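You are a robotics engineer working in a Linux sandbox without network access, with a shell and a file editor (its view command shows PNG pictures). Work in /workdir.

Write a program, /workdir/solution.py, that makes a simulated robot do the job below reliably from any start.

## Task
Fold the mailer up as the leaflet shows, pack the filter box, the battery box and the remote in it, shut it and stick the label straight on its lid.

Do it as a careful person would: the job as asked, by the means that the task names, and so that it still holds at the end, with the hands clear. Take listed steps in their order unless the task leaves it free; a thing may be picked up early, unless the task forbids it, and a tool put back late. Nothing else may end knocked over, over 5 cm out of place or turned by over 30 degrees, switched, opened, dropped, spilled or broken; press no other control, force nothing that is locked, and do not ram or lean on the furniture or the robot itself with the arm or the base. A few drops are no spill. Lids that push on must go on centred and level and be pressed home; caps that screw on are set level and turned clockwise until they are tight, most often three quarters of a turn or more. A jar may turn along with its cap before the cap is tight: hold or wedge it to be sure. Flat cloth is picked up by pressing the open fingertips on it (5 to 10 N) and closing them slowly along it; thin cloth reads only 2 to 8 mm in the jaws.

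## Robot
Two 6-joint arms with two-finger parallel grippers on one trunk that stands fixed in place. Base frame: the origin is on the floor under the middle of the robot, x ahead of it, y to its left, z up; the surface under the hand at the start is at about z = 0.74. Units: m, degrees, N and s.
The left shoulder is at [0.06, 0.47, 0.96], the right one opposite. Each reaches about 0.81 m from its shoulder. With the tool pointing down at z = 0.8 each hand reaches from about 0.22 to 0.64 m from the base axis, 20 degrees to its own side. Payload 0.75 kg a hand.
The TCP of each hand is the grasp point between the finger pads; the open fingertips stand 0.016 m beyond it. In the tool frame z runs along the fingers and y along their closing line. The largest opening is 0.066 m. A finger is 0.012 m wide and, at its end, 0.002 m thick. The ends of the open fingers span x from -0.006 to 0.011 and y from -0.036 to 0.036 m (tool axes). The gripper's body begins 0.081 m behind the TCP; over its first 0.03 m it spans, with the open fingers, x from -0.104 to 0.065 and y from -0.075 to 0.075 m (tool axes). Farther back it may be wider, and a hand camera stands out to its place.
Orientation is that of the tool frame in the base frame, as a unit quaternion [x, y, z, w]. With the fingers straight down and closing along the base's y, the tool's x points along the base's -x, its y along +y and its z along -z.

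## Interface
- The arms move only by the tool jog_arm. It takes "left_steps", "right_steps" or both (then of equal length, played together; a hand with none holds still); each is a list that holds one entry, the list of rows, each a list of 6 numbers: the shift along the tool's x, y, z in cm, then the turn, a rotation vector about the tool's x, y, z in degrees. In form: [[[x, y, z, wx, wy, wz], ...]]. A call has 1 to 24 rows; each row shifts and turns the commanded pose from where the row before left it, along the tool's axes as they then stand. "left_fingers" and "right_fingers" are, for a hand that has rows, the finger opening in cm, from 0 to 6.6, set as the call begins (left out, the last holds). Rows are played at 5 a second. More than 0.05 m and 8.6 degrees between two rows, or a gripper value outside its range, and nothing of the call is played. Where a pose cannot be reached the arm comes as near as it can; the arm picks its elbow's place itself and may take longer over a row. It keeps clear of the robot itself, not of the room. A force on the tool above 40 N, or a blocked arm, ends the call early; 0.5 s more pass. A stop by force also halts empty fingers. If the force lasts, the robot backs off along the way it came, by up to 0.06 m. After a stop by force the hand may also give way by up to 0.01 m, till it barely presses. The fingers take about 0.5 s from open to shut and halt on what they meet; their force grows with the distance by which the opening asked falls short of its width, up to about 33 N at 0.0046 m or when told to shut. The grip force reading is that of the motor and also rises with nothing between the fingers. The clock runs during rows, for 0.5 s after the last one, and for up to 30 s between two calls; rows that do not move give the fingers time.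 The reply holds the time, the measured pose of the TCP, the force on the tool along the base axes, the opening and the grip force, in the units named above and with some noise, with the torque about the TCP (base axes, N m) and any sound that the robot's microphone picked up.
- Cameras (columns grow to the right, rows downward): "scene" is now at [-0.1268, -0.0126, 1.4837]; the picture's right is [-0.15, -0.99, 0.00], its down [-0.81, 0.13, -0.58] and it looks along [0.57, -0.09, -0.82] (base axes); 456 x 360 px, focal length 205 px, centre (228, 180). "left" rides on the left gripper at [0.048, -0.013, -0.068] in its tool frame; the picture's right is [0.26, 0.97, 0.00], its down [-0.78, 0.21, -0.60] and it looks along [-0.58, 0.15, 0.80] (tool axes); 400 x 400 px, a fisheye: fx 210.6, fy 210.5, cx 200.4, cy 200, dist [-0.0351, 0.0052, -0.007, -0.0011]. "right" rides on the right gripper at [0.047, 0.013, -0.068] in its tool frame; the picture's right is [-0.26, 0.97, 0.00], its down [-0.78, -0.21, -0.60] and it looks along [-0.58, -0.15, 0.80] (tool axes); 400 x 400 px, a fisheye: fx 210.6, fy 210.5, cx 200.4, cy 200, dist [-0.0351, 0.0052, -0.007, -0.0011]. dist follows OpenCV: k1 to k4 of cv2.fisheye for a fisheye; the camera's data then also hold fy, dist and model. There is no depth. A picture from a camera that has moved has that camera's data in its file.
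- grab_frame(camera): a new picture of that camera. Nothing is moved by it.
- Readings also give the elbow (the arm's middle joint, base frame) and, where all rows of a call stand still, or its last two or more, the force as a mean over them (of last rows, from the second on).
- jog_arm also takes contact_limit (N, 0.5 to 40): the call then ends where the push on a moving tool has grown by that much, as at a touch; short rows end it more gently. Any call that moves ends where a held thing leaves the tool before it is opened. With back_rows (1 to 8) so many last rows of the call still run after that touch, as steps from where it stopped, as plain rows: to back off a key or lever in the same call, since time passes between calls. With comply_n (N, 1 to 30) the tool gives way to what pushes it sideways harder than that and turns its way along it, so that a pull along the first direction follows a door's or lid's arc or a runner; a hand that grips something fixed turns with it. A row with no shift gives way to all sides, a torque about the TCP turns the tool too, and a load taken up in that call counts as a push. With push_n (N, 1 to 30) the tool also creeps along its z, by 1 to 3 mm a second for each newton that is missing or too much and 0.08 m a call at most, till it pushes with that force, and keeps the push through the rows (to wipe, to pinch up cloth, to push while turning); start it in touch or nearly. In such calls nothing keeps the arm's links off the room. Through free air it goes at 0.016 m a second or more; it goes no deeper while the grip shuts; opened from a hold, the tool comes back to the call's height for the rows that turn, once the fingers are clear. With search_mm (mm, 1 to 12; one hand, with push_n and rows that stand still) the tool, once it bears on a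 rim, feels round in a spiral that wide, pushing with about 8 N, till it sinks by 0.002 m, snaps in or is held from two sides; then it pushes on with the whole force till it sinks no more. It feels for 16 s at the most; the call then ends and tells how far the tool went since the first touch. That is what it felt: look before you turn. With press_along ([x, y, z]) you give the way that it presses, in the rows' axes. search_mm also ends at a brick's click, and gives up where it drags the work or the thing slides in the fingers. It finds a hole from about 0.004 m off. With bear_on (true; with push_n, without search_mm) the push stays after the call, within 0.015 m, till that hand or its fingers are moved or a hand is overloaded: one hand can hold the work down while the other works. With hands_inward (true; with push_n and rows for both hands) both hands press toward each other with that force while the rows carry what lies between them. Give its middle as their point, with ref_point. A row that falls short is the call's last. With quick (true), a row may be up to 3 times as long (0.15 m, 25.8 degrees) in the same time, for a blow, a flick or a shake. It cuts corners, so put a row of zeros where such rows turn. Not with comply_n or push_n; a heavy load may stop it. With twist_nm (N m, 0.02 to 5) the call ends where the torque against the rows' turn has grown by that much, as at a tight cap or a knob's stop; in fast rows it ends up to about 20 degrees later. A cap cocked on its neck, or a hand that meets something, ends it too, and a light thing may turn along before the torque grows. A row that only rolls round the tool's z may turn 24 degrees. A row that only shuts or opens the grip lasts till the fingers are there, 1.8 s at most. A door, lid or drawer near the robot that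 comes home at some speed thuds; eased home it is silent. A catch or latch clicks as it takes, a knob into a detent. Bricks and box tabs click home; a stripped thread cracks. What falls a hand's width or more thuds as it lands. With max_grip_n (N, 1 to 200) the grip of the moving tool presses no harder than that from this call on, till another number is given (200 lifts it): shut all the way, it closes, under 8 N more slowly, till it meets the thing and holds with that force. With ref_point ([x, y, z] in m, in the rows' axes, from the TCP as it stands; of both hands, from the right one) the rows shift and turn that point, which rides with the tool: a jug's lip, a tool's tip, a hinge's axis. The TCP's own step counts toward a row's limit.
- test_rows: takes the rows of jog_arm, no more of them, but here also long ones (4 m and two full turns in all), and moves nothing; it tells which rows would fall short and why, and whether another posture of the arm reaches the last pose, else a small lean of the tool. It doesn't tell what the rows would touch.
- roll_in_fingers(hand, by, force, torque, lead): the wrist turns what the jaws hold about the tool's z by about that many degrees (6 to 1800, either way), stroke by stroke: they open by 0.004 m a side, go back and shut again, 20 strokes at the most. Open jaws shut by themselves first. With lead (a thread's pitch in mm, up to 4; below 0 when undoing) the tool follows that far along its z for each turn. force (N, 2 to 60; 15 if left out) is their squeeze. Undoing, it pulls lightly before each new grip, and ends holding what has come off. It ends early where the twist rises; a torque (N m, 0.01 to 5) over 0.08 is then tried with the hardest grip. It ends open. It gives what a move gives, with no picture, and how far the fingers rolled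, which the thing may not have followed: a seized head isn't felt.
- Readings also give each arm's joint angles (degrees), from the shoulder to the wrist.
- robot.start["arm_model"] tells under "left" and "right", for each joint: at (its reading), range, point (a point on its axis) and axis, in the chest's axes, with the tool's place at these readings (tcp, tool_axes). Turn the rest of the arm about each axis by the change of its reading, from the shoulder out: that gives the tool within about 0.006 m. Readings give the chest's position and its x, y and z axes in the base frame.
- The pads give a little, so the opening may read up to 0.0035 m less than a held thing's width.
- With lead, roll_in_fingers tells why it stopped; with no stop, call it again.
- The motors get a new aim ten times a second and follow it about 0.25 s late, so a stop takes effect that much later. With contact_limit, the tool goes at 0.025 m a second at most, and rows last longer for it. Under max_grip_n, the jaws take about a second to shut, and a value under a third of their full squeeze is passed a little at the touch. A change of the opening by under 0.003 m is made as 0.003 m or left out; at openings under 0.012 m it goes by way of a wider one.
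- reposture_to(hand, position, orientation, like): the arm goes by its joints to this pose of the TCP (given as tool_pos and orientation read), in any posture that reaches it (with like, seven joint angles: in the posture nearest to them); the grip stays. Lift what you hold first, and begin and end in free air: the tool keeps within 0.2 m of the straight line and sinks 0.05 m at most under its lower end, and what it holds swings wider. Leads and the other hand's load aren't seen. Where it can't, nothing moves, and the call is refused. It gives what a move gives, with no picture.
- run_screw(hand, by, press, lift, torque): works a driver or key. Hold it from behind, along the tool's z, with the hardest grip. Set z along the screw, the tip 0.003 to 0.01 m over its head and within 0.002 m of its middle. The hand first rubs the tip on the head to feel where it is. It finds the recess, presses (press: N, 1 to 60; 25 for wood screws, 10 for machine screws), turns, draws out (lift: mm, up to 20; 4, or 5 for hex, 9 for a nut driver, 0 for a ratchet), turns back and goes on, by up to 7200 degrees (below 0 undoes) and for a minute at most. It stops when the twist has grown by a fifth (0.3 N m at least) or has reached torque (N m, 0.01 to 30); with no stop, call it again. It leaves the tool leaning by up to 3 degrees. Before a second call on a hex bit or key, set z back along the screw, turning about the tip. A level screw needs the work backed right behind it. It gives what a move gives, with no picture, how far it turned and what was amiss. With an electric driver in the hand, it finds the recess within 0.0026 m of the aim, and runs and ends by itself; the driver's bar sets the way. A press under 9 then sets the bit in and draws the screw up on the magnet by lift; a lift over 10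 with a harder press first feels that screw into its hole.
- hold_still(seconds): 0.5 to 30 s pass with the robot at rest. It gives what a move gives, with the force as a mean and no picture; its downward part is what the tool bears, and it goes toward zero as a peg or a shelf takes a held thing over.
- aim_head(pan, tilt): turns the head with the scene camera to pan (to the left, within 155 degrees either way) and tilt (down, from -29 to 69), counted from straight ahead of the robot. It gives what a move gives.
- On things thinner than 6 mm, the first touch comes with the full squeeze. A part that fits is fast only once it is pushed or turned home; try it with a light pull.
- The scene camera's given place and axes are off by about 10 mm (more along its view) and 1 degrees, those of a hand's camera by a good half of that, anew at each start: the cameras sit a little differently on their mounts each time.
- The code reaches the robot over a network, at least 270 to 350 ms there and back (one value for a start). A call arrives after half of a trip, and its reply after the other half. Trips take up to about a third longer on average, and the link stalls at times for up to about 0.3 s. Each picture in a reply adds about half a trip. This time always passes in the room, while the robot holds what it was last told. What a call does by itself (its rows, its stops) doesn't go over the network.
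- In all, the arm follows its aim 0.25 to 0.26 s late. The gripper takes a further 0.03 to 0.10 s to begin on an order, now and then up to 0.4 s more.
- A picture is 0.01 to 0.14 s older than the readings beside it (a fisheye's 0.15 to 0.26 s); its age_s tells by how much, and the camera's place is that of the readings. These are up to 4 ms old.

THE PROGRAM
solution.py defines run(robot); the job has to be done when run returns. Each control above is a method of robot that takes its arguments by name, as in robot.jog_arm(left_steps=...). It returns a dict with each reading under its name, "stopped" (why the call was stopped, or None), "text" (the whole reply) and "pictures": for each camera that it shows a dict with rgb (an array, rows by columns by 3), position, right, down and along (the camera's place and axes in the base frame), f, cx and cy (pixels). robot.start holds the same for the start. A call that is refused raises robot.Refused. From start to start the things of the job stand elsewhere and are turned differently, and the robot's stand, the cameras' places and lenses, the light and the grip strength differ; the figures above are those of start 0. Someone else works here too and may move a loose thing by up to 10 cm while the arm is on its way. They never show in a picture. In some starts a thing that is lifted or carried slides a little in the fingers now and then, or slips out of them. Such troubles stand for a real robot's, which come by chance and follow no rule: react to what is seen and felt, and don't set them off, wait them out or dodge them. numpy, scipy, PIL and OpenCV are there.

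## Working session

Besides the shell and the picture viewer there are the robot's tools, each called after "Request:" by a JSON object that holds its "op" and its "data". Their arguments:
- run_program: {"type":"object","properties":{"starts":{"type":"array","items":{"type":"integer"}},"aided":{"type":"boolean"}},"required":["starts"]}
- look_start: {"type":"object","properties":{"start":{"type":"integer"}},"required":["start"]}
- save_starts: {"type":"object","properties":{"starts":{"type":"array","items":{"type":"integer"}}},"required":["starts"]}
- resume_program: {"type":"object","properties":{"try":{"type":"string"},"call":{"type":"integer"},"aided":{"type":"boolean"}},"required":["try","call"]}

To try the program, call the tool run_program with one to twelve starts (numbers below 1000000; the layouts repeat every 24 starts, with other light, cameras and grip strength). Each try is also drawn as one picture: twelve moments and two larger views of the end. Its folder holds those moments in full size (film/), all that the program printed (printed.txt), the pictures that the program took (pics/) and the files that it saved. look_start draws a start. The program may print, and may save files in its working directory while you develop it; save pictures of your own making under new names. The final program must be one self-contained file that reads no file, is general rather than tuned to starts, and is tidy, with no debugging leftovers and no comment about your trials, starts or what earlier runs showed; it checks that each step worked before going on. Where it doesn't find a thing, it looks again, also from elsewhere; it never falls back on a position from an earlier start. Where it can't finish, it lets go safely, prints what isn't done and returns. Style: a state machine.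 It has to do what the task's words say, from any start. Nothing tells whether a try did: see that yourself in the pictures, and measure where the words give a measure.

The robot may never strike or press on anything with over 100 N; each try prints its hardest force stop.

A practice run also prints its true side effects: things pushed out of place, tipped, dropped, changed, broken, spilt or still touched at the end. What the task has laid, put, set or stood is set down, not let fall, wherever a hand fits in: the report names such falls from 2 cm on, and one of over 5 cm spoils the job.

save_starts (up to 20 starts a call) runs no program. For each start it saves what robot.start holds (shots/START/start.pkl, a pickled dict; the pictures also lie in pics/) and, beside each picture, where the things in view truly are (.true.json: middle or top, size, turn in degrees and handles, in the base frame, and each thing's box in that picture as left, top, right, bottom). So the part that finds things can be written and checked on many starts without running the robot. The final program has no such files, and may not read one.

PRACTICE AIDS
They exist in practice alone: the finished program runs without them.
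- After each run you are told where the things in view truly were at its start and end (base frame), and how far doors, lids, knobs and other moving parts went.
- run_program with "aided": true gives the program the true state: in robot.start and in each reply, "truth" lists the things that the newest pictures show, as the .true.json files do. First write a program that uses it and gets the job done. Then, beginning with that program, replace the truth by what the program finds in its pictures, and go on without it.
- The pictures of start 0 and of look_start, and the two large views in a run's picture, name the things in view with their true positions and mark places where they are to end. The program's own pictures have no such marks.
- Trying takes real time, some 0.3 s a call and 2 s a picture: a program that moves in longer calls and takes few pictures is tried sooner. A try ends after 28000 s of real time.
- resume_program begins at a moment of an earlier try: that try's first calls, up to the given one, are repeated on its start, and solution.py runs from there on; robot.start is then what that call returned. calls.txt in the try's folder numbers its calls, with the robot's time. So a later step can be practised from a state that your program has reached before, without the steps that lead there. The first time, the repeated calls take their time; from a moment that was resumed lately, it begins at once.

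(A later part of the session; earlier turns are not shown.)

```bash
cd /workdir && ls && wc -l src/*.py && cat src/7_job.py
```

```text
dev
pics
runs
shots
solution.py
src
start0
tools
viz
  128 src/1_geometry.py
  284 src/2_arms.py
  112 src/3_mailer.py
  397 src/4_vision.py
  117 src/5_things.py
  181 src/6_bench.py
  488 src/7_job.py
 1707 total
# ---------------------------------------------------------------------------------------------
# The job
# ---------------------------------------------------------------------------------------------

BOARD_Z, FEEDER_Z = TABLE_Z + 8, TABLE_Z + 75
GENTLE_GRIP = 8
LABEL_SEAT = at(0, -10, 64.3)

# Where each thing goes in the mailer, and how the hand tilts and leans to clear lid and walls.
Seat = namedtuple("Seat", "size looks_right x y tilt lean")
SEATS = {"filter box": Seat((58, 50, 16), looks_yellow, -3, -34, 12, -9),
         "battery box": Seat((36, 56, 17), looks_orange, 26, 26, 27, 4),
         "remote": Seat((38, 54, 17), looks_dark, -16, 26, 3, 4)}


def label_grip(slope, peel=0):
    """The pose, on the label, of the hand that holds its near left corner bent up."""
    return about((0, 15, 0), rx(peel)) @ at(-8, 32) @ ry(slope) @ at(-9) @ tool(-25, 90, -90)


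class Job(Bench):
    """The steps of the job. Each raises Trouble unless it has seen or felt that it worked."""

    def __init__(self, robot):
        super().__init__(robot)
        self.goods = {name: Block(name, seat.size, BOARD_Z + seat.size[2], seat.looks_right)
                      for name, seat in SEATS.items()}
        self.label = Block("label", (70, 90, 0), FEEDER_Z, looks_white)

    def calibrate(self):
        """Look at the flat blank from many sides, to learn the arms and the cameras."""
        views = self.eyes.take(*Eyes.CAMERAS)
        for hand in HANDS:
            self.watch(hand)
        views += self.eyes.take(*Eyes.CAMERAS)
        for hand, s in SIDE.items():
            for x, y, z, azimuth, tilt, roll in (
                    (380, 150, 880, 0, 18, 90), (430, 110, 860, -90, 70, 0), (400, 60, 830, -90, 45, 0),
                    (380, 50, 830, -90, 40, -90), (360, 30, 840, -90, 24, -180),
                    (380, 70, 830, 0, -15, -90)):
                self.arms.swing(hand, at(x, s * y - 20, z) @ tool(s * azimuth, tilt, s * roll))
                views += self.eyes.take(hand)
            self.watch(hand)
        self.box.search(views)
        self.eyes.calibrate(views, self.box)
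        self.room = Room(views, self.box)

    def blank_is_square(self):
        return close_to(self.box.pose, self.room.place(400, -20, {}), 35, 14)

    def square_blank(self):
        """Drag the blank with a finger of each hand until it lies square before the robot."""
        goal = self.room.place(400, -20, {})
        spots = grid(range(-90 if self.box.angle["front"] < 5 else -30, 200, 15), range(-60, 61, 15))
        spots = np.vstack([spots, grid((-25, 0, 25), (-120, -105, 105, 120))])
        spots = np.column_stack([spots, np.full(len(spots), 2)])
        touch = {}
        for hand, s in SIDE.items():
            cost = sum(norm(apply(pose, spots) - (390, pose[1, 3] + 120 * s, BASE_Z), axis=1) ** 2
                       for pose in (self.box.pose, goal))
            touch[hand] = (at(*spots[cost.argmin()]) @ rz(-heading(self.box.pose) / 2)
                           @ tool(-70 * s, 20, -90 * s))
            self.arms.swing(hand, self.box.pose @ at(z=70) @ touch[hand], gap=OPEN)
        self.check_place()
        above = {hand: [at(z=70) @ touch[hand]] for hand in HANDS}
        for hand in HANDS:
            self.trace(hand, *above[hand], at(z=10) @ touch[hand], gap=0)
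            self.way_out[hand] = 70
        down = {hand: [pressing(touch[hand], 6)] for hand in HANDS}
        self.trace_together({hand: [touch[hand]] + down[hand] for hand in HANDS}, step=4)
        self.box.pose = goal
        self.trace_together(down, step=5)
        self.trace_together({hand: [touch[hand]] + above[hand] for hand in HANDS})
        for hand in HANDS:
            self.way_out[hand] = 0
            self.watch(hand)
        self.look()
        require(self.blank_is_square(), "the blank did not follow the fingers")

    def lift_front_wall(self):
        """Crack the front crease: one fingertip stands on the base, the other lifts the edge."""
        require(self.blank_is_square(), "the blank has been moved", Undone)
        if self.box.angle["front"] > 12:
            return
        y = np.clip(-90 - self.box.pose[1, 3], -72, -35)
        presser = at(-20, y + 135, 2.5) @ tool(-90, 45, -90)

        def at_edge(shift, z):
            return at(-114 + shift, y, z) @ tool(0, 6, 90) @ at(y=OPEN / 2)

        def pivoted(angle, z=HALF_CARD):
            return at(-48, y, z) @ tool(0, 3 - angle, 90) @ at(y=-OPEN / 2)

        self.approach(LEFT, at(z=25) @ presser, 30, 0)
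        self.approach(RIGHT, at_edge(-5, 6), 30, OPEN)
        self.trace(RIGHT, at_edge(-5, -HALF_CARD), pressing(at_edge(-5, -HALF_CARD), 2),
                   pressing(at_edge(4, -HALF_CARD), 2, 4), step=2)
        pushed = (inv(self.box.pose) @ self.arms.pose(RIGHT) - at_edge(0, 0))[0, 3]
        self.box.pose = self.box.pose @ at(pushed)
        self.trace(RIGHT, pressing(pivoted(0), 3, 2), pressing(pivoted(0), 22, 4))
        self.trace(LEFT, at(z=5) @ presser, presser, pressing(presser, 12), step=4)
        require(self.arms.fingers(RIGHT, 0, force=15) > 55, "the fingers missed the front edge")
        self.trace(RIGHT, *[pressing(pivoted(angle), 22, 5) for angle in range(3, 49, 3)])
        self.trace(RIGHT, pivoted(48), pivoted(48, 20), pivoted(10, 60), gap=OPEN, max_grip_n=200)
        self.trace(LEFT, presser, at(z=40) @ presser)
        self.confirm("front", 18, 12)
        for hand in HANDS:
            self.withdraw(hand)

    def fold_front_wall(self):
        """Push the lifted front wall up and far over, so that it springs back to upright."""
        require(self.blank_is_square() and self.box.angle["front"] > 8, "the blank has been moved", Undone)
        presser = at(15, 45, 2.5) @ tool(-90, 45, -90)

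        def pushing(angle):
            radius, height = (61.5, 16) if angle < 78 else (np.interp(angle, (78, 130), (45.5, 52)), 0)
            contact = apply(at(-WALL_X, -30) @ ry(angle), (-radius, 0, -HALF_CARD))
            return at(*contact) @ rx(8) @ tool(0, 12, 90) @ at(0, OPEN / 2, height)

        self.press(LEFT, presser, 20, 60)
        start = self.box.angle["front"]
        self.approach(RIGHT, at(-6) @ pushing(start), 60, OPEN)
        self.trace(RIGHT, *[pressing(pushing(angle), 0, 3 * sin(angle + 30))
                            for angle in np.arange(start, 136, 6)], step=5)
        self.trace(RIGHT, pressing(pushing(143), 3), pressing(pushing(152), 14), step=5)
        self.arms.wait(8)
        self.trace(RIGHT, *map(pushing, range(140, 69, -10)))
        for hand in HANDS:
            self.withdraw(hand)
            self.watch(hand)
        for side in SIDE:
            self.box.expect(f"{side} front ear", -12)
        self.confirm("front", 83, 72)

    def fold_back_wall(self):
        """Take the back wall by its left ear and turn it far over, so that it stays upright."""
        turn = tool(-115, 90, -90)

        def on_ear(angle):
            angles = {"back": angle, "left back ear": np.interp(angle, (20, 80, 115, 141), (45, 0, 0, -25))}
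            return fold(np.eye(4), angles)["left back ear"] @ at(88, 100) @ turn

        def scooping(y):
            return at(88, y, 38) @ rx(45) @ turn

        self.hold(RIGHT, "front")
        place = self.room.place(360, 0, self.box.angle)
        self.slide(RIGHT, place @ rz(5 - place[1, 3] / 12))
        down = self.tip_up(RIGHT, 24, 6)
        self.arms.swing(LEFT, moved_to(self.box.pose @ scooping(0), self.home(LEFT)), True, gap=OPEN)
        self.trace(LEFT, scooping(165) @ at(z=-30), step=25)
        self.way_out[LEFT] = 70
        self.trace(LEFT, scooping(165), scooping(96))
        self.pinch(LEFT, "back ear")
        self.trace_together({LEFT: [on_ear(10)], RIGHT: [down]})
        self.trace(LEFT, *map(on_ear, range(15, 91, 5)))
        self.withdraw(RIGHT, 30)
        self.watch(RIGHT)
        self.trace(LEFT, *map(on_ear, range(96, 145, 4)))
        self.arms.wait(8)
        self.trace(LEFT, *map(on_ear, range(136, 83, -4)))
        self.withdraw(LEFT, 30)
        self.watch(LEFT)
        self.box.expect("front", 83, 4)
        self.box.expect("left back ear", 0)
        self.confirm("back", 80, 65)

    def fold_ear(self, side, wall):
        """Fold an ear in, while the other hand keeps its wall from giving way."""
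        name, s = f"{side} {wall} ear", SIDE[side]
        self.bring(OTHER[side], "lid" if name == "left back ear" else "front", 30 - 40 * s)
        if wall == "front":
            out = self.sweep(side, name, -72, tool(-90 * s, 48), 30, 20, 33, distance=60)
        else:
            out = self.sweep(side, name, 78, tool(-90 * s, 62), 30, 13, 33)
        self.trace(side, *out, gap=33)
        self.withdraw(side)
        self.confirm(name, 100, 80)

    def raise_side(self, side):
        """Get a finger under a side of the blank, raise its outer wall and bend the rest inward."""
        s, holder = SIDE[side], OTHER[side]
        turn = tool(-72 * s, 46)

        def finger(y, z):
            return at(-20, s * y, z) @ turn

        def raising(angle):
            return finger(WALL_Y + 112 * cos(angle) + 3 * sin(angle), 112 * sin(angle) - 3 * cos(angle))

        def bending(angle):
            return finger(WALL_Y - 49 * sin(angle) + 3 * cos(angle), 63 + 49 * cos(angle) + 3 * sin(angle))

        self.bring(holder, "front", 30 - 40 * s)
        self.approach(side, finger(240, 90), 30, 0)
        down = self.tip_up(holder, 40, 12)
        self.trace(side, finger(230, 62), finger(198, 62))
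        self.trace_together({side: [raising(34)] * 2, holder: [down, pressing(down, 8)]})
        self.trace(side, *map(raising, range(40, 91, 5)), *map(bending, range(10, 101, 10)))
        self.arms.wait(4)
        self.way_out[side] = 70
        self.withdraw(side)
        self.trace(holder, pressing(down, 3))
        self.box.expect(f"{side} top", 47)
        self.box.expect(f"{side} inner", 5)
        self.confirm(f"{side} outer", 50, 30)

    def roll_side(self, side):
        """Roll the inner wall down over the ears, and work it home till its tab clicks.

        An ear holds the inner wall up unless the ear's own wall stands upright.
        """
        s, holder = SIDE[side], OTHER[side]

        def inner_finger(y, z, gap=OPEN):
            return at(0, s * (y + gap / 2), z) @ tool(0, 16, 180)

        self.bring(holder, "lid" if side == LEFT else "front", 30 - 20 * s)
        self.approach(side, inner_finger(125, 110), 50, OPEN)
        clicks = self.arms.clicks
        self.trace(side, *[inner_finger(y, z) for y, z in ((110, 105), (70, 100), (50, 85), (40, 78), (38, 65))])
        self.way_out[side] = 80
        self.box.expect(f"{side} inner", 70)
        for angle in range(10, 91, 10):
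            radius = np.interp(angle, (0, 30, 90), (43, 42, 53))
            y = 81.4 - radius * cos(angle) - HALF_CARD * sin(angle)
            gap = np.interp(angle, (30, 60, 90), (102, 96, 90.2)) - y
            self.trace(side, inner_finger(y, 63 - radius * sin(angle) + 2 * cos(angle), gap), gap=gap)
        require(5 < self.arms.fingers(side, 0) < 14, f"the {side} inner wall slipped away")
        self.expect_side(side, 90, 75, 105, 1)
        high, low = inner_finger(77, 32, 16), inner_finger(77, 10, 16)
        for attempt in range(4):
            if self.arms.clicks > clicks:
                break
            self.trace(side, low, low, high, gap=16, max_grip_n=200)
            if attempt:
                self.arms.fingers(side, 0, force=7)
                self.hold(holder, "front" if self.holding[holder] == "lid" else "lid")
            self.arms.fingers(side, 0, force=12)
            self.trace(side, pressing(high, 8), pressing(low, 8), step=3)
            self.arms.fingers(side, 0)
        if self.arms.clicks == clicks:
            self.expect_side(side, 52, 44, 70, 10)
            raise Trouble(f"the {side} wall did not click home")
        self.withdraw(side, 30)
        self.look()

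    def expect_side(self, side, outer, top, inner, doubt):
        angles = {"outer": outer, "top": top, "inner": inner, "front ear": 90, "back ear": 90}
        for name, angle in angles.items():
            self.box.expect(f"{side} {name}", angle, doubt)

    def is_packed(self, name):
        x, y, _ = (inv(self.box.pose) @ self.goods[name].pose)[:3, 3]
        return abs(x) < WALL_X - 10 and abs(y) < WALL_Y - 15

    def grip_for(self, name):
        """The pose of the hand that holds a thing, in the thing's frame."""
        tilt = SEATS[name].tilt
        return at(6 * sin(tilt), 0, 4 * sin(tilt) - 13) @ tool(0, tilt, 180)

    def pick_up(self, name):
        """Take one of the things to be packed in the left hand."""
        thing, grip = self.goods[name], self.grip_for(name)
        if not close_to(self.box.pose, self.room.place(365, 20, self.box.angle), 25, 10):
            self.bring(LEFT, "front", 20)
        self.stand_back()
        self.find(LEFT, thing)
        if self.is_packed(name):
            return
        card = self.box.surface(self.box.pose)

        def cost(turns):
            pose = thing.pose @ rz(turns.sum()) @ grip
            return (sum(awkwardness(LEFT, at(z=z) @ pose, card) for z in (0, 160))
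                    + 0.5 * abs(turns[1]) - pose[0, 0])

        turned = rz(min(grid((0, 180), range(-15, 16, 3)), key=cost).sum()) @ grip
        self.arms.swing(LEFT, at(z=160) @ thing.pose @ turned, False)
        for height in (90, 35):
            self.arms.move(LEFT, at(z=height) @ thing.pose @ turned)
            self.way_out[LEFT] = 100
            require(thing.fit(self.eyes.take(LEFT), thing.pose, 3) > 0.25, f"the {name} has been moved")
        self.arms.move(LEFT, at(z=22) @ thing.pose @ turned, thing.pose @ turned, step=5)
        gap = self.arms.fingers(LEFT, 0, GENTLE_GRIP)
        if abs(gap - thing.size[1]) > 5:
            self.arms.fingers(LEFT, OPEN)
            raise Trouble(f"the fingers missed the {name}")
        self.carrier, self.way_out[LEFT] = LEFT, 0
        self.arms.move(LEFT, at(z=160) @ thing.pose @ turned, step=15)

    def check_load(self, name):
        if self.arms.gap(LEFT) < 12:
            self.carrier = None
            raise Undone(f"the {name} slipped out of the fingers")

    def pack(self, name):
        """Set the carried thing down in its place on the mailer's floor."""
        if not self.carrier:
            require(self.is_packed(name), f"the {name} is not in the mailer", Undone)
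            return
        thing, seat, grip = self.goods[name], SEATS[name], self.grip_for(name)
        height = HALF_CARD + thing.size[2] + thing.size[1] / 2 * abs(sin(seat.lean))
        place = at(seat.x, seat.y, height) @ rx(seat.lean)
        above = at(-12, 0, 80) @ place
        self.arms.swing(LEFT, moved_to(self.box.pose @ place @ grip, self.home(LEFT)), False)
        self.trace(LEFT, above @ grip, step=15)
        views = self.check_place()
        self.check_load(name)
        if thing.fit(views, self.arms.pose(LEFT) @ inv(grip)) > 0.25:
            grip = at(-(inv(self.arms.pose(LEFT) @ inv(grip)) @ thing.pose)[0, 3]) @ grip
        self.way_out[LEFT] = 80
        self.trace(LEFT, at(z=60) @ place @ grip, at(z=12) @ place @ grip)
        self.trace(LEFT, place @ grip, step=3)
        self.check_load(name)
        self.arms.fingers(LEFT, thing.size[1] + 6, GENTLE_GRIP)
        self.carrier = None
        self.trace(LEFT, at(z=60) @ place @ grip, above @ grip)
        self.way_out[LEFT] = 0
        views = self.look()
        seen = thing.fit(views, self.box.pose @ at(seat.x, seat.y, HALF_CARD + thing.size[2]))
        require(seen > 0.15 and self.is_packed(name), f"the {name} is not in the mailer", Undone)
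        self.withdraw(LEFT, OPEN)

    def fold_tuck(self):
        """Fold the tuck flap in, while the left hand holds the lid upright."""
        self.bring(LEFT, "lid", 0, 15)
        self.trace(RIGHT, *self.sweep(RIGHT, "tuck", -25, tool(90, 35, 180), 42, 22, 60, 10, 55, 14), gap=60)
        self.withdraw(RIGHT)
        self.watch(RIGHT)
        self.confirm("tuck", 80, 62)

    def fold_wings(self):
        """Fold the lid's wings in. The hand that pinches the first holds the lid for the second."""
        self.bring(LEFT, "lid", 0, 15)
        ways_out = {RIGHT: self.sweep(RIGHT, "right wing", 165, tool(90, 75), 38, 25, 56, 8)}
        self.box.expect("right wing", 170)
        self.withdraw(LEFT, 20)
        ways_out[LEFT] = self.sweep(LEFT, "left wing", 165, tool(-90, 75), 38, 25, 56, 8)
        for side in HANDS:
            self.trace(side, *ways_out[side], gap=56)
            self.withdraw(side)
            self.watch(side)
            self.box.expect(f"{side} wing", 101)
        for side in HANDS:
            self.confirm(f"{side} wing", 101, 85)

    def shut_lid(self):
        """Swing the lid down with one finger, while the other guides the tuck flap inside."""
        gap = 36

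        def astride(angle, back, lean, clear=0):
            contact = apply(at(WALL_X, 5, 62.8) @ ry(-angle), (HALF_CARD + clear, 0, 99.5 - back))
            return at(*contact) @ ry(-lean) @ tool(90, 17) @ at(6, gap / 2)

        def closing(angle, clear=0):
            return astride(angle, np.interp(angle, (0, 45, 68, 90), (14, 30, 30, 10)),
                           np.interp(angle, (0, 45, 68, 90), (0, 12, 35, 5)), clear)

        self.press(LEFT, at(15, 85, 65) @ tool(-90, 35, -90), 22, 50)
        start = np.clip(self.box.angle["lid"], 0, 50)
        self.approach(RIGHT, at(z=14) @ closing(start, 8), 30, gap)
        self.trace(RIGHT, closing(start, 6), *map(closing, np.linspace(start, 90, 24)), step=5)
        self.box.expect("lid", 90)
        self.trace(RIGHT, pressing(closing(90), 20))
        self.arms.wait(2)
        self.trace(RIGHT, closing(90), at(z=50) @ closing(90))
        self.stand_back()
        for name in ("tuck", "left wing", "right wing"):
            self.box.expect(name, 95, 0.3)
        self.confirm("lid", 90, 84)

    def peel_label(self):
        """Pinch a corner of the label where it juts out of the feeder, and peel it off sideways."""
        label = self.label
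        self.find(RIGHT, label)
        if label.pose[0, 0] < 0:
            label.pose = label.pose @ rz(180)
        grip = label_grip(60)
        self.arms.swing(RIGHT, label.pose @ at(z=30) @ grip @ at(z=-40))
        require(label.fit(self.eyes.take(RIGHT), label.pose) > 0.2, "the label has been moved")
        under = label.pose @ at(-12, 0, -10) @ grip
        self.way_out[RIGHT] = 60
        self.arms.move(RIGHT, under @ at(z=-25), under, label.pose @ at(z=-3) @ grip, step=6, gap=30)
        self.arms.move(RIGHT, *[label.pose @ grip] * 4, gap=0)
        peeling = ((1, 70, 0), (2, 73, 12), (2, 75, 24), (35, 75, 24))
        self.arms.move(RIGHT, *[label.pose @ at(z=z) @ label_grip(*turns) for z, *turns in peeling], step=2)
        self.arms.move(RIGHT, label.pose @ at(30, 0, 110) @ label_grip(70), step=6)
        self.carrier, self.way_out[RIGHT] = RIGHT, 0

    def lay_label(self):
        """Lay the label on the lid, far edge first, and hold it down while the fingers let go."""
        slope, droop = 45, 5
        presser = LABEL_SEAT @ at(22, 29, 1) @ tool(-138, 42)

        def laying(angle):
            return at(47 - 47 * cos(angle), 0, 47 * sin(angle)) @ label_grip(slope)

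        self.arms.swing(RIGHT, self.box.pose @ LABEL_SEAT @ at(0, -40, 50) @ laying(slope))
        self.trace(RIGHT, LABEL_SEAT @ at(z=20) @ laying(slope))
        self.arms.swing(LEFT, self.box.pose @ at(40, 50, 70) @ presser, gap=OPEN)
        views = self.check_place()
        hanging = self.arms.pose(RIGHT) @ inv(at(2) @ label_grip(0)) @ about((-12, 0, 0), ry(droop))
        if self.label.fit(views, hanging, tilt_doubt=3) < 0.15:
            self.carrier = None
            raise Undone("the label is not in the fingers")
        seat = LABEL_SEAT @ inv(level(inv(hanging) @ self.label.pose))
        self.trace(RIGHT, *[seat @ at(z=z) @ laying(slope) for z in (20, 0)],
                   *[seat @ laying(angle) for angle in range(slope, -4, -6)], step=3)
        self.trace(LEFT, at(z=25) @ presser, gap=0)
        self.trace(LEFT, presser, pressing(presser, 18), step=4)
        self.trace(RIGHT, *[seat @ at(3) @ laying(0)] * 3, gap=8)
        self.carrier = None
        self.trace(RIGHT, seat @ at(-28) @ laying(0), step=2)
        self.trace(RIGHT, seat @ at(-28, -20, 70) @ laying(0))
        self.withdraw(RIGHT)
        self.watch(RIGHT)
        self.trace(LEFT, presser, at(z=30) @ presser)

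    def press_label(self):
        """Press the label on all over, and see that it lies straight on the shut lid."""
        for x, y in grid((24, 0, -24), (30, 0, -30)):
            spot = LABEL_SEAT @ at(x, y, 1) @ tool(-115, 42)
            self.trace(LEFT, at(z=12) @ spot, spot, pressing(spot, 10), pressing(spot, 10), spot,
                       at(z=12) @ spot, gap=0)
        self.stand_back()
        seat = self.box.pose @ LABEL_SEAT
        seen = self.label.fit(self.look(), seat)
        require(seen > 0.15 and close_to(self.label.pose, seat, 20, 8), "the label does not lie straight")


# ---------------------------------------------------------------------------------------------
# The state machine
# ---------------------------------------------------------------------------------------------

ATTEMPTS = 4
State = namedtuple("State", "name action arguments", defaults=((),))
STATES = [
    State("find the blank", Job.calibrate),
    State("square the blank", Job.square_blank),
    State("lift the front wall", Job.lift_front_wall),
    State("fold the front wall", Job.fold_front_wall),
    State("fold the back wall", Job.fold_back_wall),
    *[state for side in HANDS for state in (
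        State(f"fold the {side} back ear", Job.fold_ear, (side, "back")),
        State(f"fold the {side} front ear", Job.fold_ear, (side, "front")),
        State(f"raise the {side} wall", Job.raise_side, (side,)),
        State(f"roll the {side} wall in", Job.roll_side, (side,)))],
    *[state for name in SEATS for state in (
        State(f"pick up the {name}", Job.pick_up, (name,)),
        State(f"pack the {name}", Job.pack, (name,)))],
    State("fold the tuck flap", Job.fold_tuck),
    State("fold the wings", Job.fold_wings),
    State("shut the lid", Job.shut_lid),
    State("peel the label off", Job.peel_label),
    State("lay the label on the lid", Job.lay_label),
    State("press the label on", Job.press_label),
]


def transition(job, index, failures):
    """Run one state and return the next: onward if it worked, else the same or the one before."""
    state = STATES[index]
    try:
        state.action(job, *state.arguments)
        return index + 1
    except Trouble as trouble:
        print(f"Trying to {state.name}: {trouble}.")
        failures[index] += 1
        following = index - isinstance(trouble, Undone)
    try:
        job.stand_back()
        if job.room:
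            job.look()
    except Trouble as trouble:
        print(f"Standing back: {trouble}.")
    return following


def run(robot):
    job = Job(robot)
    index, failures = 0, Counter()
    while index < len(STATES) and failures[index] < ATTEMPTS:
        index = transition(job, index, failures)
    if index < len(STATES):
        print("Not done:", "; ".join(state.name for state in STATES[index:]))
    else:
        print("The mailer is folded, packed, shut and labelled.")
```

```bash
cd /workdir && cat src/6_bench.py
```

```text
# ---------------------------------------------------------------------------------------------
# Working on the mailer
# ---------------------------------------------------------------------------------------------

def grip_on(panel, hand):
    """The pose, on the flat blank, of a hand that holds the front wall or the lid."""
    s = SIDE[hand]
    if panel == "front":
        return at(-87, 41 * s) @ ry(-90) @ tool(-90 * s, 24, 180)
    return at(174, 48 * s) @ ry(90) @ tool(-90 * s, 75)


class Bench:
    """The moves that the steps share. They take poses in the mailer's frame."""

    def __init__(self, robot):
        self.arms = Arms(robot)
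        self.eyes = Eyes(self.arms)
        self.box = Box()
        self.room = None
        self.way_out = dict.fromkeys(HANDS, 0)
        self.holding = dict.fromkeys(HANDS)
        self.carrier = None

    def placed(self, route):
        return [waypoint._replace(pose=self.box.pose @ waypoint.pose)
                if isinstance(waypoint, Waypoint) else self.box.pose @ waypoint for waypoint in route]

    def trace(self, hand, *route, step=10, **options):
        self.arms.move(hand, *self.placed(route), step=step, **options)

    def trace_together(self, routes, step=10):
        self.arms.move_together({hand: self.placed(route) for hand, route in routes.items()}, step)

    def aim(self, hand):
        return inv(self.box.pose) @ self.arms.aim[hand].pose

    def home(self, hand):
        """A point beside the mailer where a hand can turn freely."""
        return np.array([340, np.clip(self.box.pose[1, 3], -50, 30) + 220 * SIDE[hand], 930])

    def look(self, *unsure):
        """Look where the mailer is now. Unsure panels may be far off their expected angles."""
        views = self.eyes.take(*Eyes.CAMERAS)
        elsewhere = copy.deepcopy(self.box)
        for name in unsure:
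            self.box.scan(views, name, self.box.angle[name] + np.arange(-96, 41, 6))
        self.box.fit(views)
        if self.box.agreement(views) < 0.9:
            elsewhere.search(views, 48)
            elsewhere.fit(views)
            if elsewhere.agreement(views) > self.box.agreement(views) + 0.04:
                self.box = elsewhere
        require(self.box.agreement(views) > 0.72, "the mailer was not found")
        return views

    def check_place(self):
        """Take a last look before a hand goes in."""
        planned = self.box.pose
        views = self.look()
        require(close_to(self.box.pose, planned, 20, 12), "the mailer has been moved")
        return views

    def approach(self, hand, target, distance, gap):
        """Come to a pose along the fingers."""
        near = target @ at(z=-distance)
        self.arms.swing(hand, moved_to(self.box.pose @ target, self.home(hand)), gap=gap)
        self.trace(hand, near, step=25)
        self.check_place()
        self.way_out[hand] = distance
        self.trace(hand, near, target)

    def withdraw(self, hand, gap=None):
        """Open the fingers to the gap, back off along them and go home."""
        here = self.arms.aim[hand].pose
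        release = {} if gap is None else {"gap": gap, "max_grip_n": 200}
        self.arms.move(hand, here, here, here @ at(z=-self.way_out[hand]), step=12, **release)
        self.way_out[hand], self.holding[hand] = 0, None
        self.arms.move(hand, moved_to(here, self.home(hand)), step=25)

    def watch(self, hand):
        """From home, bring the hand's camera to where it overlooks the mailer."""
        s = SIDE[hand]
        x, y = np.clip(self.box.pose[:2, 3], (360, -130), (400, 60))
        self.arms.swing(hand, at(x + 30, y + 215 * s, 930) @ tool(-105 * s, 50), gap=OPEN)

    def stand_back(self):
        """Let go of the mailer and bring both hands clear. A carried thing stays in the hand."""
        for hand in sorted(HANDS, key=lambda hand: bool(self.holding[hand])):
            self.withdraw(hand, None if hand == self.carrier else max(self.arms.gap(hand), 25))
            if hand != self.carrier:
                self.watch(hand)

    def find(self, hand, thing):
        """Seek a thing with a hand's camera, from one place after another."""
        views = []
        for x, y in ((440, 380), (370, 270), (430, 140), (330, 420), (300, 60)):
            self.arms.swing(hand, at(x, y * SIDE[hand], 1000) @ tool(0, 0), gap=OPEN, max_grip_n=200)
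            views += self.eyes.take(hand)
            if len(views) > 1 and thing.search(views[-2:]):
                return
        raise Trouble(f"the {thing.name} was not found")

    def confirm(self, name, angle, least):
        """See that a panel has been folded about as far as expected."""
        self.box.expect(name, angle)
        self.look(name)
        require(self.box.angle[name] > least, f"the {name} panel did not stay folded")

    def pinch(self, hand, name):
        require(1 < self.arms.fingers(hand, 0) < 8, f"the {hand} hand missed the {name}")

    def press(self, hand, target, force, distance=40):
        """Hold the mailer down with the shut fingers."""
        self.approach(hand, at(z=10) @ target, distance, 0)
        self.trace(hand, target, pressing(target, force), step=4)

    def hold(self, hand, panel):
        """Take the mailer by the front wall or by the lid, and set that side upright."""
        def grip():
            return fold(np.eye(4), self.box.angle)[panel] @ grip_on(panel, hand)

        if self.holding[hand] == panel:
            return
        if self.holding[hand]:
            self.withdraw(hand, 30)
        self.approach(hand, grip(), *((70, 45) if panel == "front" else (95, 40)))
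        self.pinch(hand, panel)
        self.holding[hand] = panel
        wall = "front" if panel == "front" else "back"
        self.box.expect(wall, 91, 3)
        self.trace(hand, pressing(grip(), 3), step=4)
        self.look()

    def slide(self, hand, pose):
        """Slide the held mailer to another place."""
        if close_to(self.box.pose, pose, 10, 3):
            return
        grip = self.aim(hand)
        self.trace(hand, at(z=4) @ grip)
        self.box.pose = pose
        self.trace(hand, at(z=4) @ grip, pressing(grip, 3))
        self.look()

    def bring(self, hand, panel, y, yaw=0):
        """Hold the mailer by a panel at a place where both hands reach it."""
        self.hold(hand, panel)
        self.slide(hand, self.room.place(365, y, self.box.angle) @ rz(yaw))

    def tip_up(self, holder, lift, roll):
        """Lift the held mailer, its far side most. Returns the holder's pose that sets it down."""
        grip = self.aim(holder)
        tilt = at(z=lift) @ about((*grip[:2, 3], 0), rx(-roll * SIDE[holder]))
        self.trace(holder, tilt @ grip)
        return grip

    def sweep(self, hand, name, place, turn, radius, depth, gap, give=0, distance=40, squeeze=0):
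        """Fold a flap of a held wall right over with one finger, and pinch its crease.

        Returns the route along which the opened fingers leave the crease.
        """
        panel = PANELS[name]

        def beside_hinge(out, up):
            point = panel.hinge + abs(panel.outward[[1, 0, 2]]) * place + panel.outward * out + (0, 0, up)
            return at(*apply(fold(np.eye(4), self.box.angle)[panel.parent], point)) @ turn

        def pushing(angle):
            return beside_hinge(radius * cos(angle) + 5 * sin(angle),
                                radius * sin(angle) - 6 * cos(angle) - gap / 2 - 1
                                + give * np.clip(angle / 20, 0, 1))

        start = min(self.box.angle[name], 0) - 25
        self.approach(hand, pushing(start), distance, gap)
        self.trace(hand, *map(pushing, np.linspace(start, 90, 12)))
        self.trace(hand, beside_hinge(-depth, 4), step=6)
        self.trace(hand, *[beside_hinge(-depth, 1 + squeeze / 2)] * 4, gap=squeeze)
        self.arms.wait(4)
        return [beside_hinge(-depth, 4)] * 2 + [beside_hinge(25, 4)]
```

```bash
cd /workdir && grep -v "stops so far: [0-9]*, the hardest at [0-9]* N$" runs/065_start8/out.txt | cut -c1-260 | tail -120
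```

```text
44 lift_front_wall/confirm (404,-130,8) a98 e(-4,-5,-1) front=27
== fold the front wall call 118 t292
47 fold_front_wall/press/approach (405,-130,8) a98 e(-3,-5,-1)
50 fold_front_wall/approach (405,-130,8) a99 e(-3,-4,-1)
53 fold_front_wall/confirm (408,-130,10) a97 e(-2,-5,-1) front=85 lfe=-16 rfe=-6
== fold the back wall call 146 t363
56 fold_back_wall/hold/approach (408,-129,10) a98 e(-2,-4,-1)
59 fold_back_wall/hold (406,-130,9) a98 e(-2,-4,-2) front=91
62 fold_back_wall/slide (360,-117,15) a98 e(-2,-4,-0)
65 fold_back_wall/confirm (379,-124,25) a95 e(-3,-5,-1) front=84 back=76 lbe=-10[-13]
== fold the left back ear call 185 t453
68 fold_ear/hold/approach (379,-124,25) a94 e(-3,-5,-1)
71 fold_ear/hold (377,-125,25) a96 e(-2,-5,-1) back=89
74 fold_ear/slide (363,-117,0) a96 e(-2,-4,-1)
77 fold_ear/sweep/approach (363,-117,0) a98 e(-2,-4,-1)
80 fold_ear/confirm (363,-118,1) a94 e(-2,-5,-1) lbe=102
== fold the left front ear call 217 t504
83 fold_ear/hold/approach (359,-120,-3) a90 e(-3,-4,-1) back=76
86 fold_ear/hold (360,-120,-3) a93 e(-2,-4,-1) front=90
89 fold_ear/slide (364,-120,-0) a91 e(-2,-5,-1)
92 fold_ear/sweep/approach (364,-120,-0) a96 e(-2,-5,-1)
95 fold_ear/confirm (365,-120,-1) a94 e(-3,-4,-1) back=73 lfe=101
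== raise the left wall call 252 t566
98 raise_side/approach (366,-120,-1) a94 e(-2,-4,-1)
101 raise_side/confirm (364,-118,0) a94 e(-3,-5,-1) lbe=95[104] lo=62[50] lt=43 li=20[10]
== roll the left wall in call 269 t598
104 roll_side/hold/approach (365,-118,0) a86 e(-2,-5,-1) front=85 lt=39[46]
104 roll_side/hold/approach (365,-118,0) a86 e(-2,-5,-1)
107 roll_side/hold (362,-118,0) a93 e(-2,-5,-1) back=89
110 roll_side/slide (363,-33,-0) a92 e(-0,-4,-1)
113 roll_side/approach (362,-34,0) a95 e(-1,-5,-1) lbe=95[98] li=18
   ! roll_side heard: click
116 roll_side (367,-34,-1) a97 e(-1,-5,-2) front=88[85] lfe=90 lbe=90 lo=90 lt=80[75] li=99[105]
== fold the right back ear call 315 t679
119 fold_ear/hold/approach (368,-31,-1) a97 e(-0,-3,-2)
122 fold_ear/hold (367,-31,-1) a98 e(-1,-3,-1)
125 fold_ear/sweep/approach (369,-31,-1) a98 e(-0,-3,-1)
128 fold_ear/confirm (370,-30,-1) a97 e(0,-2,-2) front=91 rbe=102
== fold the right front ear call 345 t740
131 fold_ear/sweep/approach (370,-30,-1) a97 e(0,-2,-2)
134 fold_ear/confirm (371,-31,-1) a98 e(-0,-2,-1) rfe=101
== raise the right wall call 361 t770
137 raise_side/approach (371,-31,-1) a98 e(0,-2,-1)
140 raise_side/confirm (369,-28,-1) a88 e(1,-2,-1) ro=60[46] rt=61[52] ri=3[7]
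140 raise_side/confirm (441,-2,-44) a90 e(73,24,-44) ri=3[12]
== roll the right wall in call 378 t802
143 roll_side/approach (371,-29,-1) a91 e(2,-1,-1) tilt1 rt=54[43]
   ! roll_side heard: click
146 roll_side (373,-28,-2) a99 e(2,-2,-2) tilt2 rfe=90 rbe=90 ro=90 rt=80[75] ri=99[105]
== pick up the filter box call 405 t849
148 pick_up/find/search filter q1.82 e[ 3 -5  0] -1 tilt0 moved[0 1 0 0 0 4]
149 pick_up filter q0.99 e[ 3 -5 -1] -1 tilt0 moved[ 0  0 -1  0  0  0]
150 pick_up filter q0.99 e[ 3 -5 -1] -1 tilt0 moved[0 0 0 0 0 0]
== pack the filter box call 424 t901
153 pack (372,-31,-2) a81 e(-0,-4,-2)
153 pack (372,-31,-1) a82 e(-0,-4,-1)
153 pack filter q0.78 e[-2 -4 -2] -1 tilt9 moved[-1 -1  0  0  0  0]
156 pack (372,-32,-1) a88 e(1,-3,-1)
156 pack (372,-32,-1) a88 e(1,-3,-1)
156 pack filter q0.67 e[-1 -5  0] -1 tilt0 moved[ 0 -3  0  0  0  0]
== pick up the battery box call 438 t930
158 pick_up/find/search batter q1.11 e[ 3 -6  0] -1 tilt0 moved[6 0 0 0 0 1]
159 pick_up batter q0.99 e[ 2 -6 -1] -1 tilt0 moved[-1  0 -1  0  0  0]
160 pick_up batter q0.89 e[ 3 -6  0] -1 tilt0 moved[0 0 0 0 0 0]
   ! pick_up stops so far: 1, the hardest at 40 N stopped in row 9 (left hand): the force on the tool passed its limit at 40 N (the readings are from after the stop); the commanded po
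Trying to pick up the battery box: an arm was stopped: stopped in row 9 (left hand): the force on the tool passed its limit at 40 N (the readings are from after the stop); the commanded pose is now the measured one.
163  (371,-39,0) a91 e(-1,-5,-1)
== pick up the battery box call 465 t984
165 pick_up/find/search batter q1.06 e[ 3 -5  0] -1 tilt0 moved[ 7 -4  0  0  0  1]
166 pick_up batter q1.00 e[ 2 -6  0] -1 tilt0 moved[-1  0 -1  0  0  0]
167 pick_up batter q0.99 e[ 3 -6  0] -1 tilt0 moved[ 1 -1  0  0  0  0]
== pack the battery box call 484 t1026
170 pack (384,-42,9) a76 e(-8,35,-9) front=90[85]
170 pack (390,-82,18) a97 e(-2,-5,-0) front=90
Trying to pack the battery box: the mailer has been moved.
173  (391,-82,17) a94 e(-1,-5,-1)
== pack the battery box call 497 t1045
176 pack (391,-82,17) a97 e(-1,-5,-1)
176 pack batter q0.66 e[-1 -6 -2] -1 tilt3 moved[ 1 -2  0  0  0  1]
179 pack (387,-73,16) a97 e(-1,-5,-1)
179 pack batter q1.54 e[-2 -5  0] -2 tilt0 moved[ 0 -8  0  0  0 -4]
== pick up the remote call 511 t1073
182 pick_up/hold/approach (387,-72,16) a98 e(-1,-4,-1)
185 pick_up/hold (388,-72,16) a97 e(-0,-3,-1)
188 pick_up/slide (364,-31,0) a89 e(-1,-4,-1)
188 pick_up/slide (364,-31,0) a90 e(-1,-4,-1)
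190 pick_up/find/search remote q1.47 e[ 3 -5  0] -2 tilt0 moved[ 1 -3  0  0  0 -3]
191 pick_up remote q0.66 e[ 4 -4 -3] -2 tilt0 moved[ 1  0 -4  0  0  0]
192 pick_up remote q0.67 e[ 2 -4 -5] -1 tilt0 moved[-1  0 -2  0  0  0]
== pack the remote call 551 t1168
195 pack (365,-31,-0) a84 e(-0,-4,-1)
195 pack (365,-31,-0) a83 e(-0,-4,-1)
195 pack remote q0.38 e[-2 -4 -5] -1 tilt4 moved[-2  0  0  0  0  0]
198 pack (365,-30,-0) a88 e(-0,-3,-1)
198 pack (365,-30,-0) a88 e(-0,-3,-1)
198 pack remote q0.61 e[ 3 10  0] -3 tilt0 moved[ 5 17  0  0  0 -2]
== fold the tuck flap call 565 t1194
201 fold_tuck/hold/approach (365,-30,-0) a93 e(-0,-3,-1)
204 fold_tuck/hold (366,-30,-1) a92 e(1,-3,-2)
207 fold_tuck/slide (362,-33,15) a96 e(1,-3,-1)
210 fold_tuck/sweep/approach (360,-31,15) a96 e(-1,-1,-1)
213 fold_tuck/confirm (364,-33,15) a98 e(1,-3,-1) tuck=86[81]
== fold the wings call 601 t1262
216 fold_wings/sweep/approach (363,-32,15) a98 e(-0,-2,-1)
219 fold_wings/sweep/approach (361,-30,13) a96 e(-2,-2,-2) rw=172
222 fold_wings/confirm (363,-30,14) a93 e(-2,-4,-0) lw=101 rw=104
225 fold_wings/confirm (364,-30,14) a94 e(-1,-4,-0) tuck=86 rw=104[108]
== shut the lid call 637 t1329
228 shut_lid/press/approach (364,-30,14) a95 e(-1,-4,-0) rw=104
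231 shut_lid/approach (364,-30,13) a98 e(-1,-4,-1) lt=86[76] li=94[105]
234 shut_lid/confirm (382,2,32) a99 e(-1,-5,-1) lid=50 tuck=86[95] lt=89[76] li=90[105] lw=95 rw=103[95]
Trying to shut the lid: the lid panel did not stay folded.
237  (382,2,32) a98 e(-1,-5,-1)
== shut the lid call 674 t1410
240 shut_lid/press/approach (383,2,32) a98 e(-0,-5,-1)
243 shut_lid/approach (382,2,33) a99 e(-1,-5,-1)
246 shut_lid/confirm (400,32,55) a97 e(0,-6,-1) tilt3 lid=65 tuck=106[95] lw=90[95]
Trying to shut the lid: the lid panel did not stay folded.
249  (400,33,55) a96 e(0,-5,-1) tilt3
== end call 712 t1487
```

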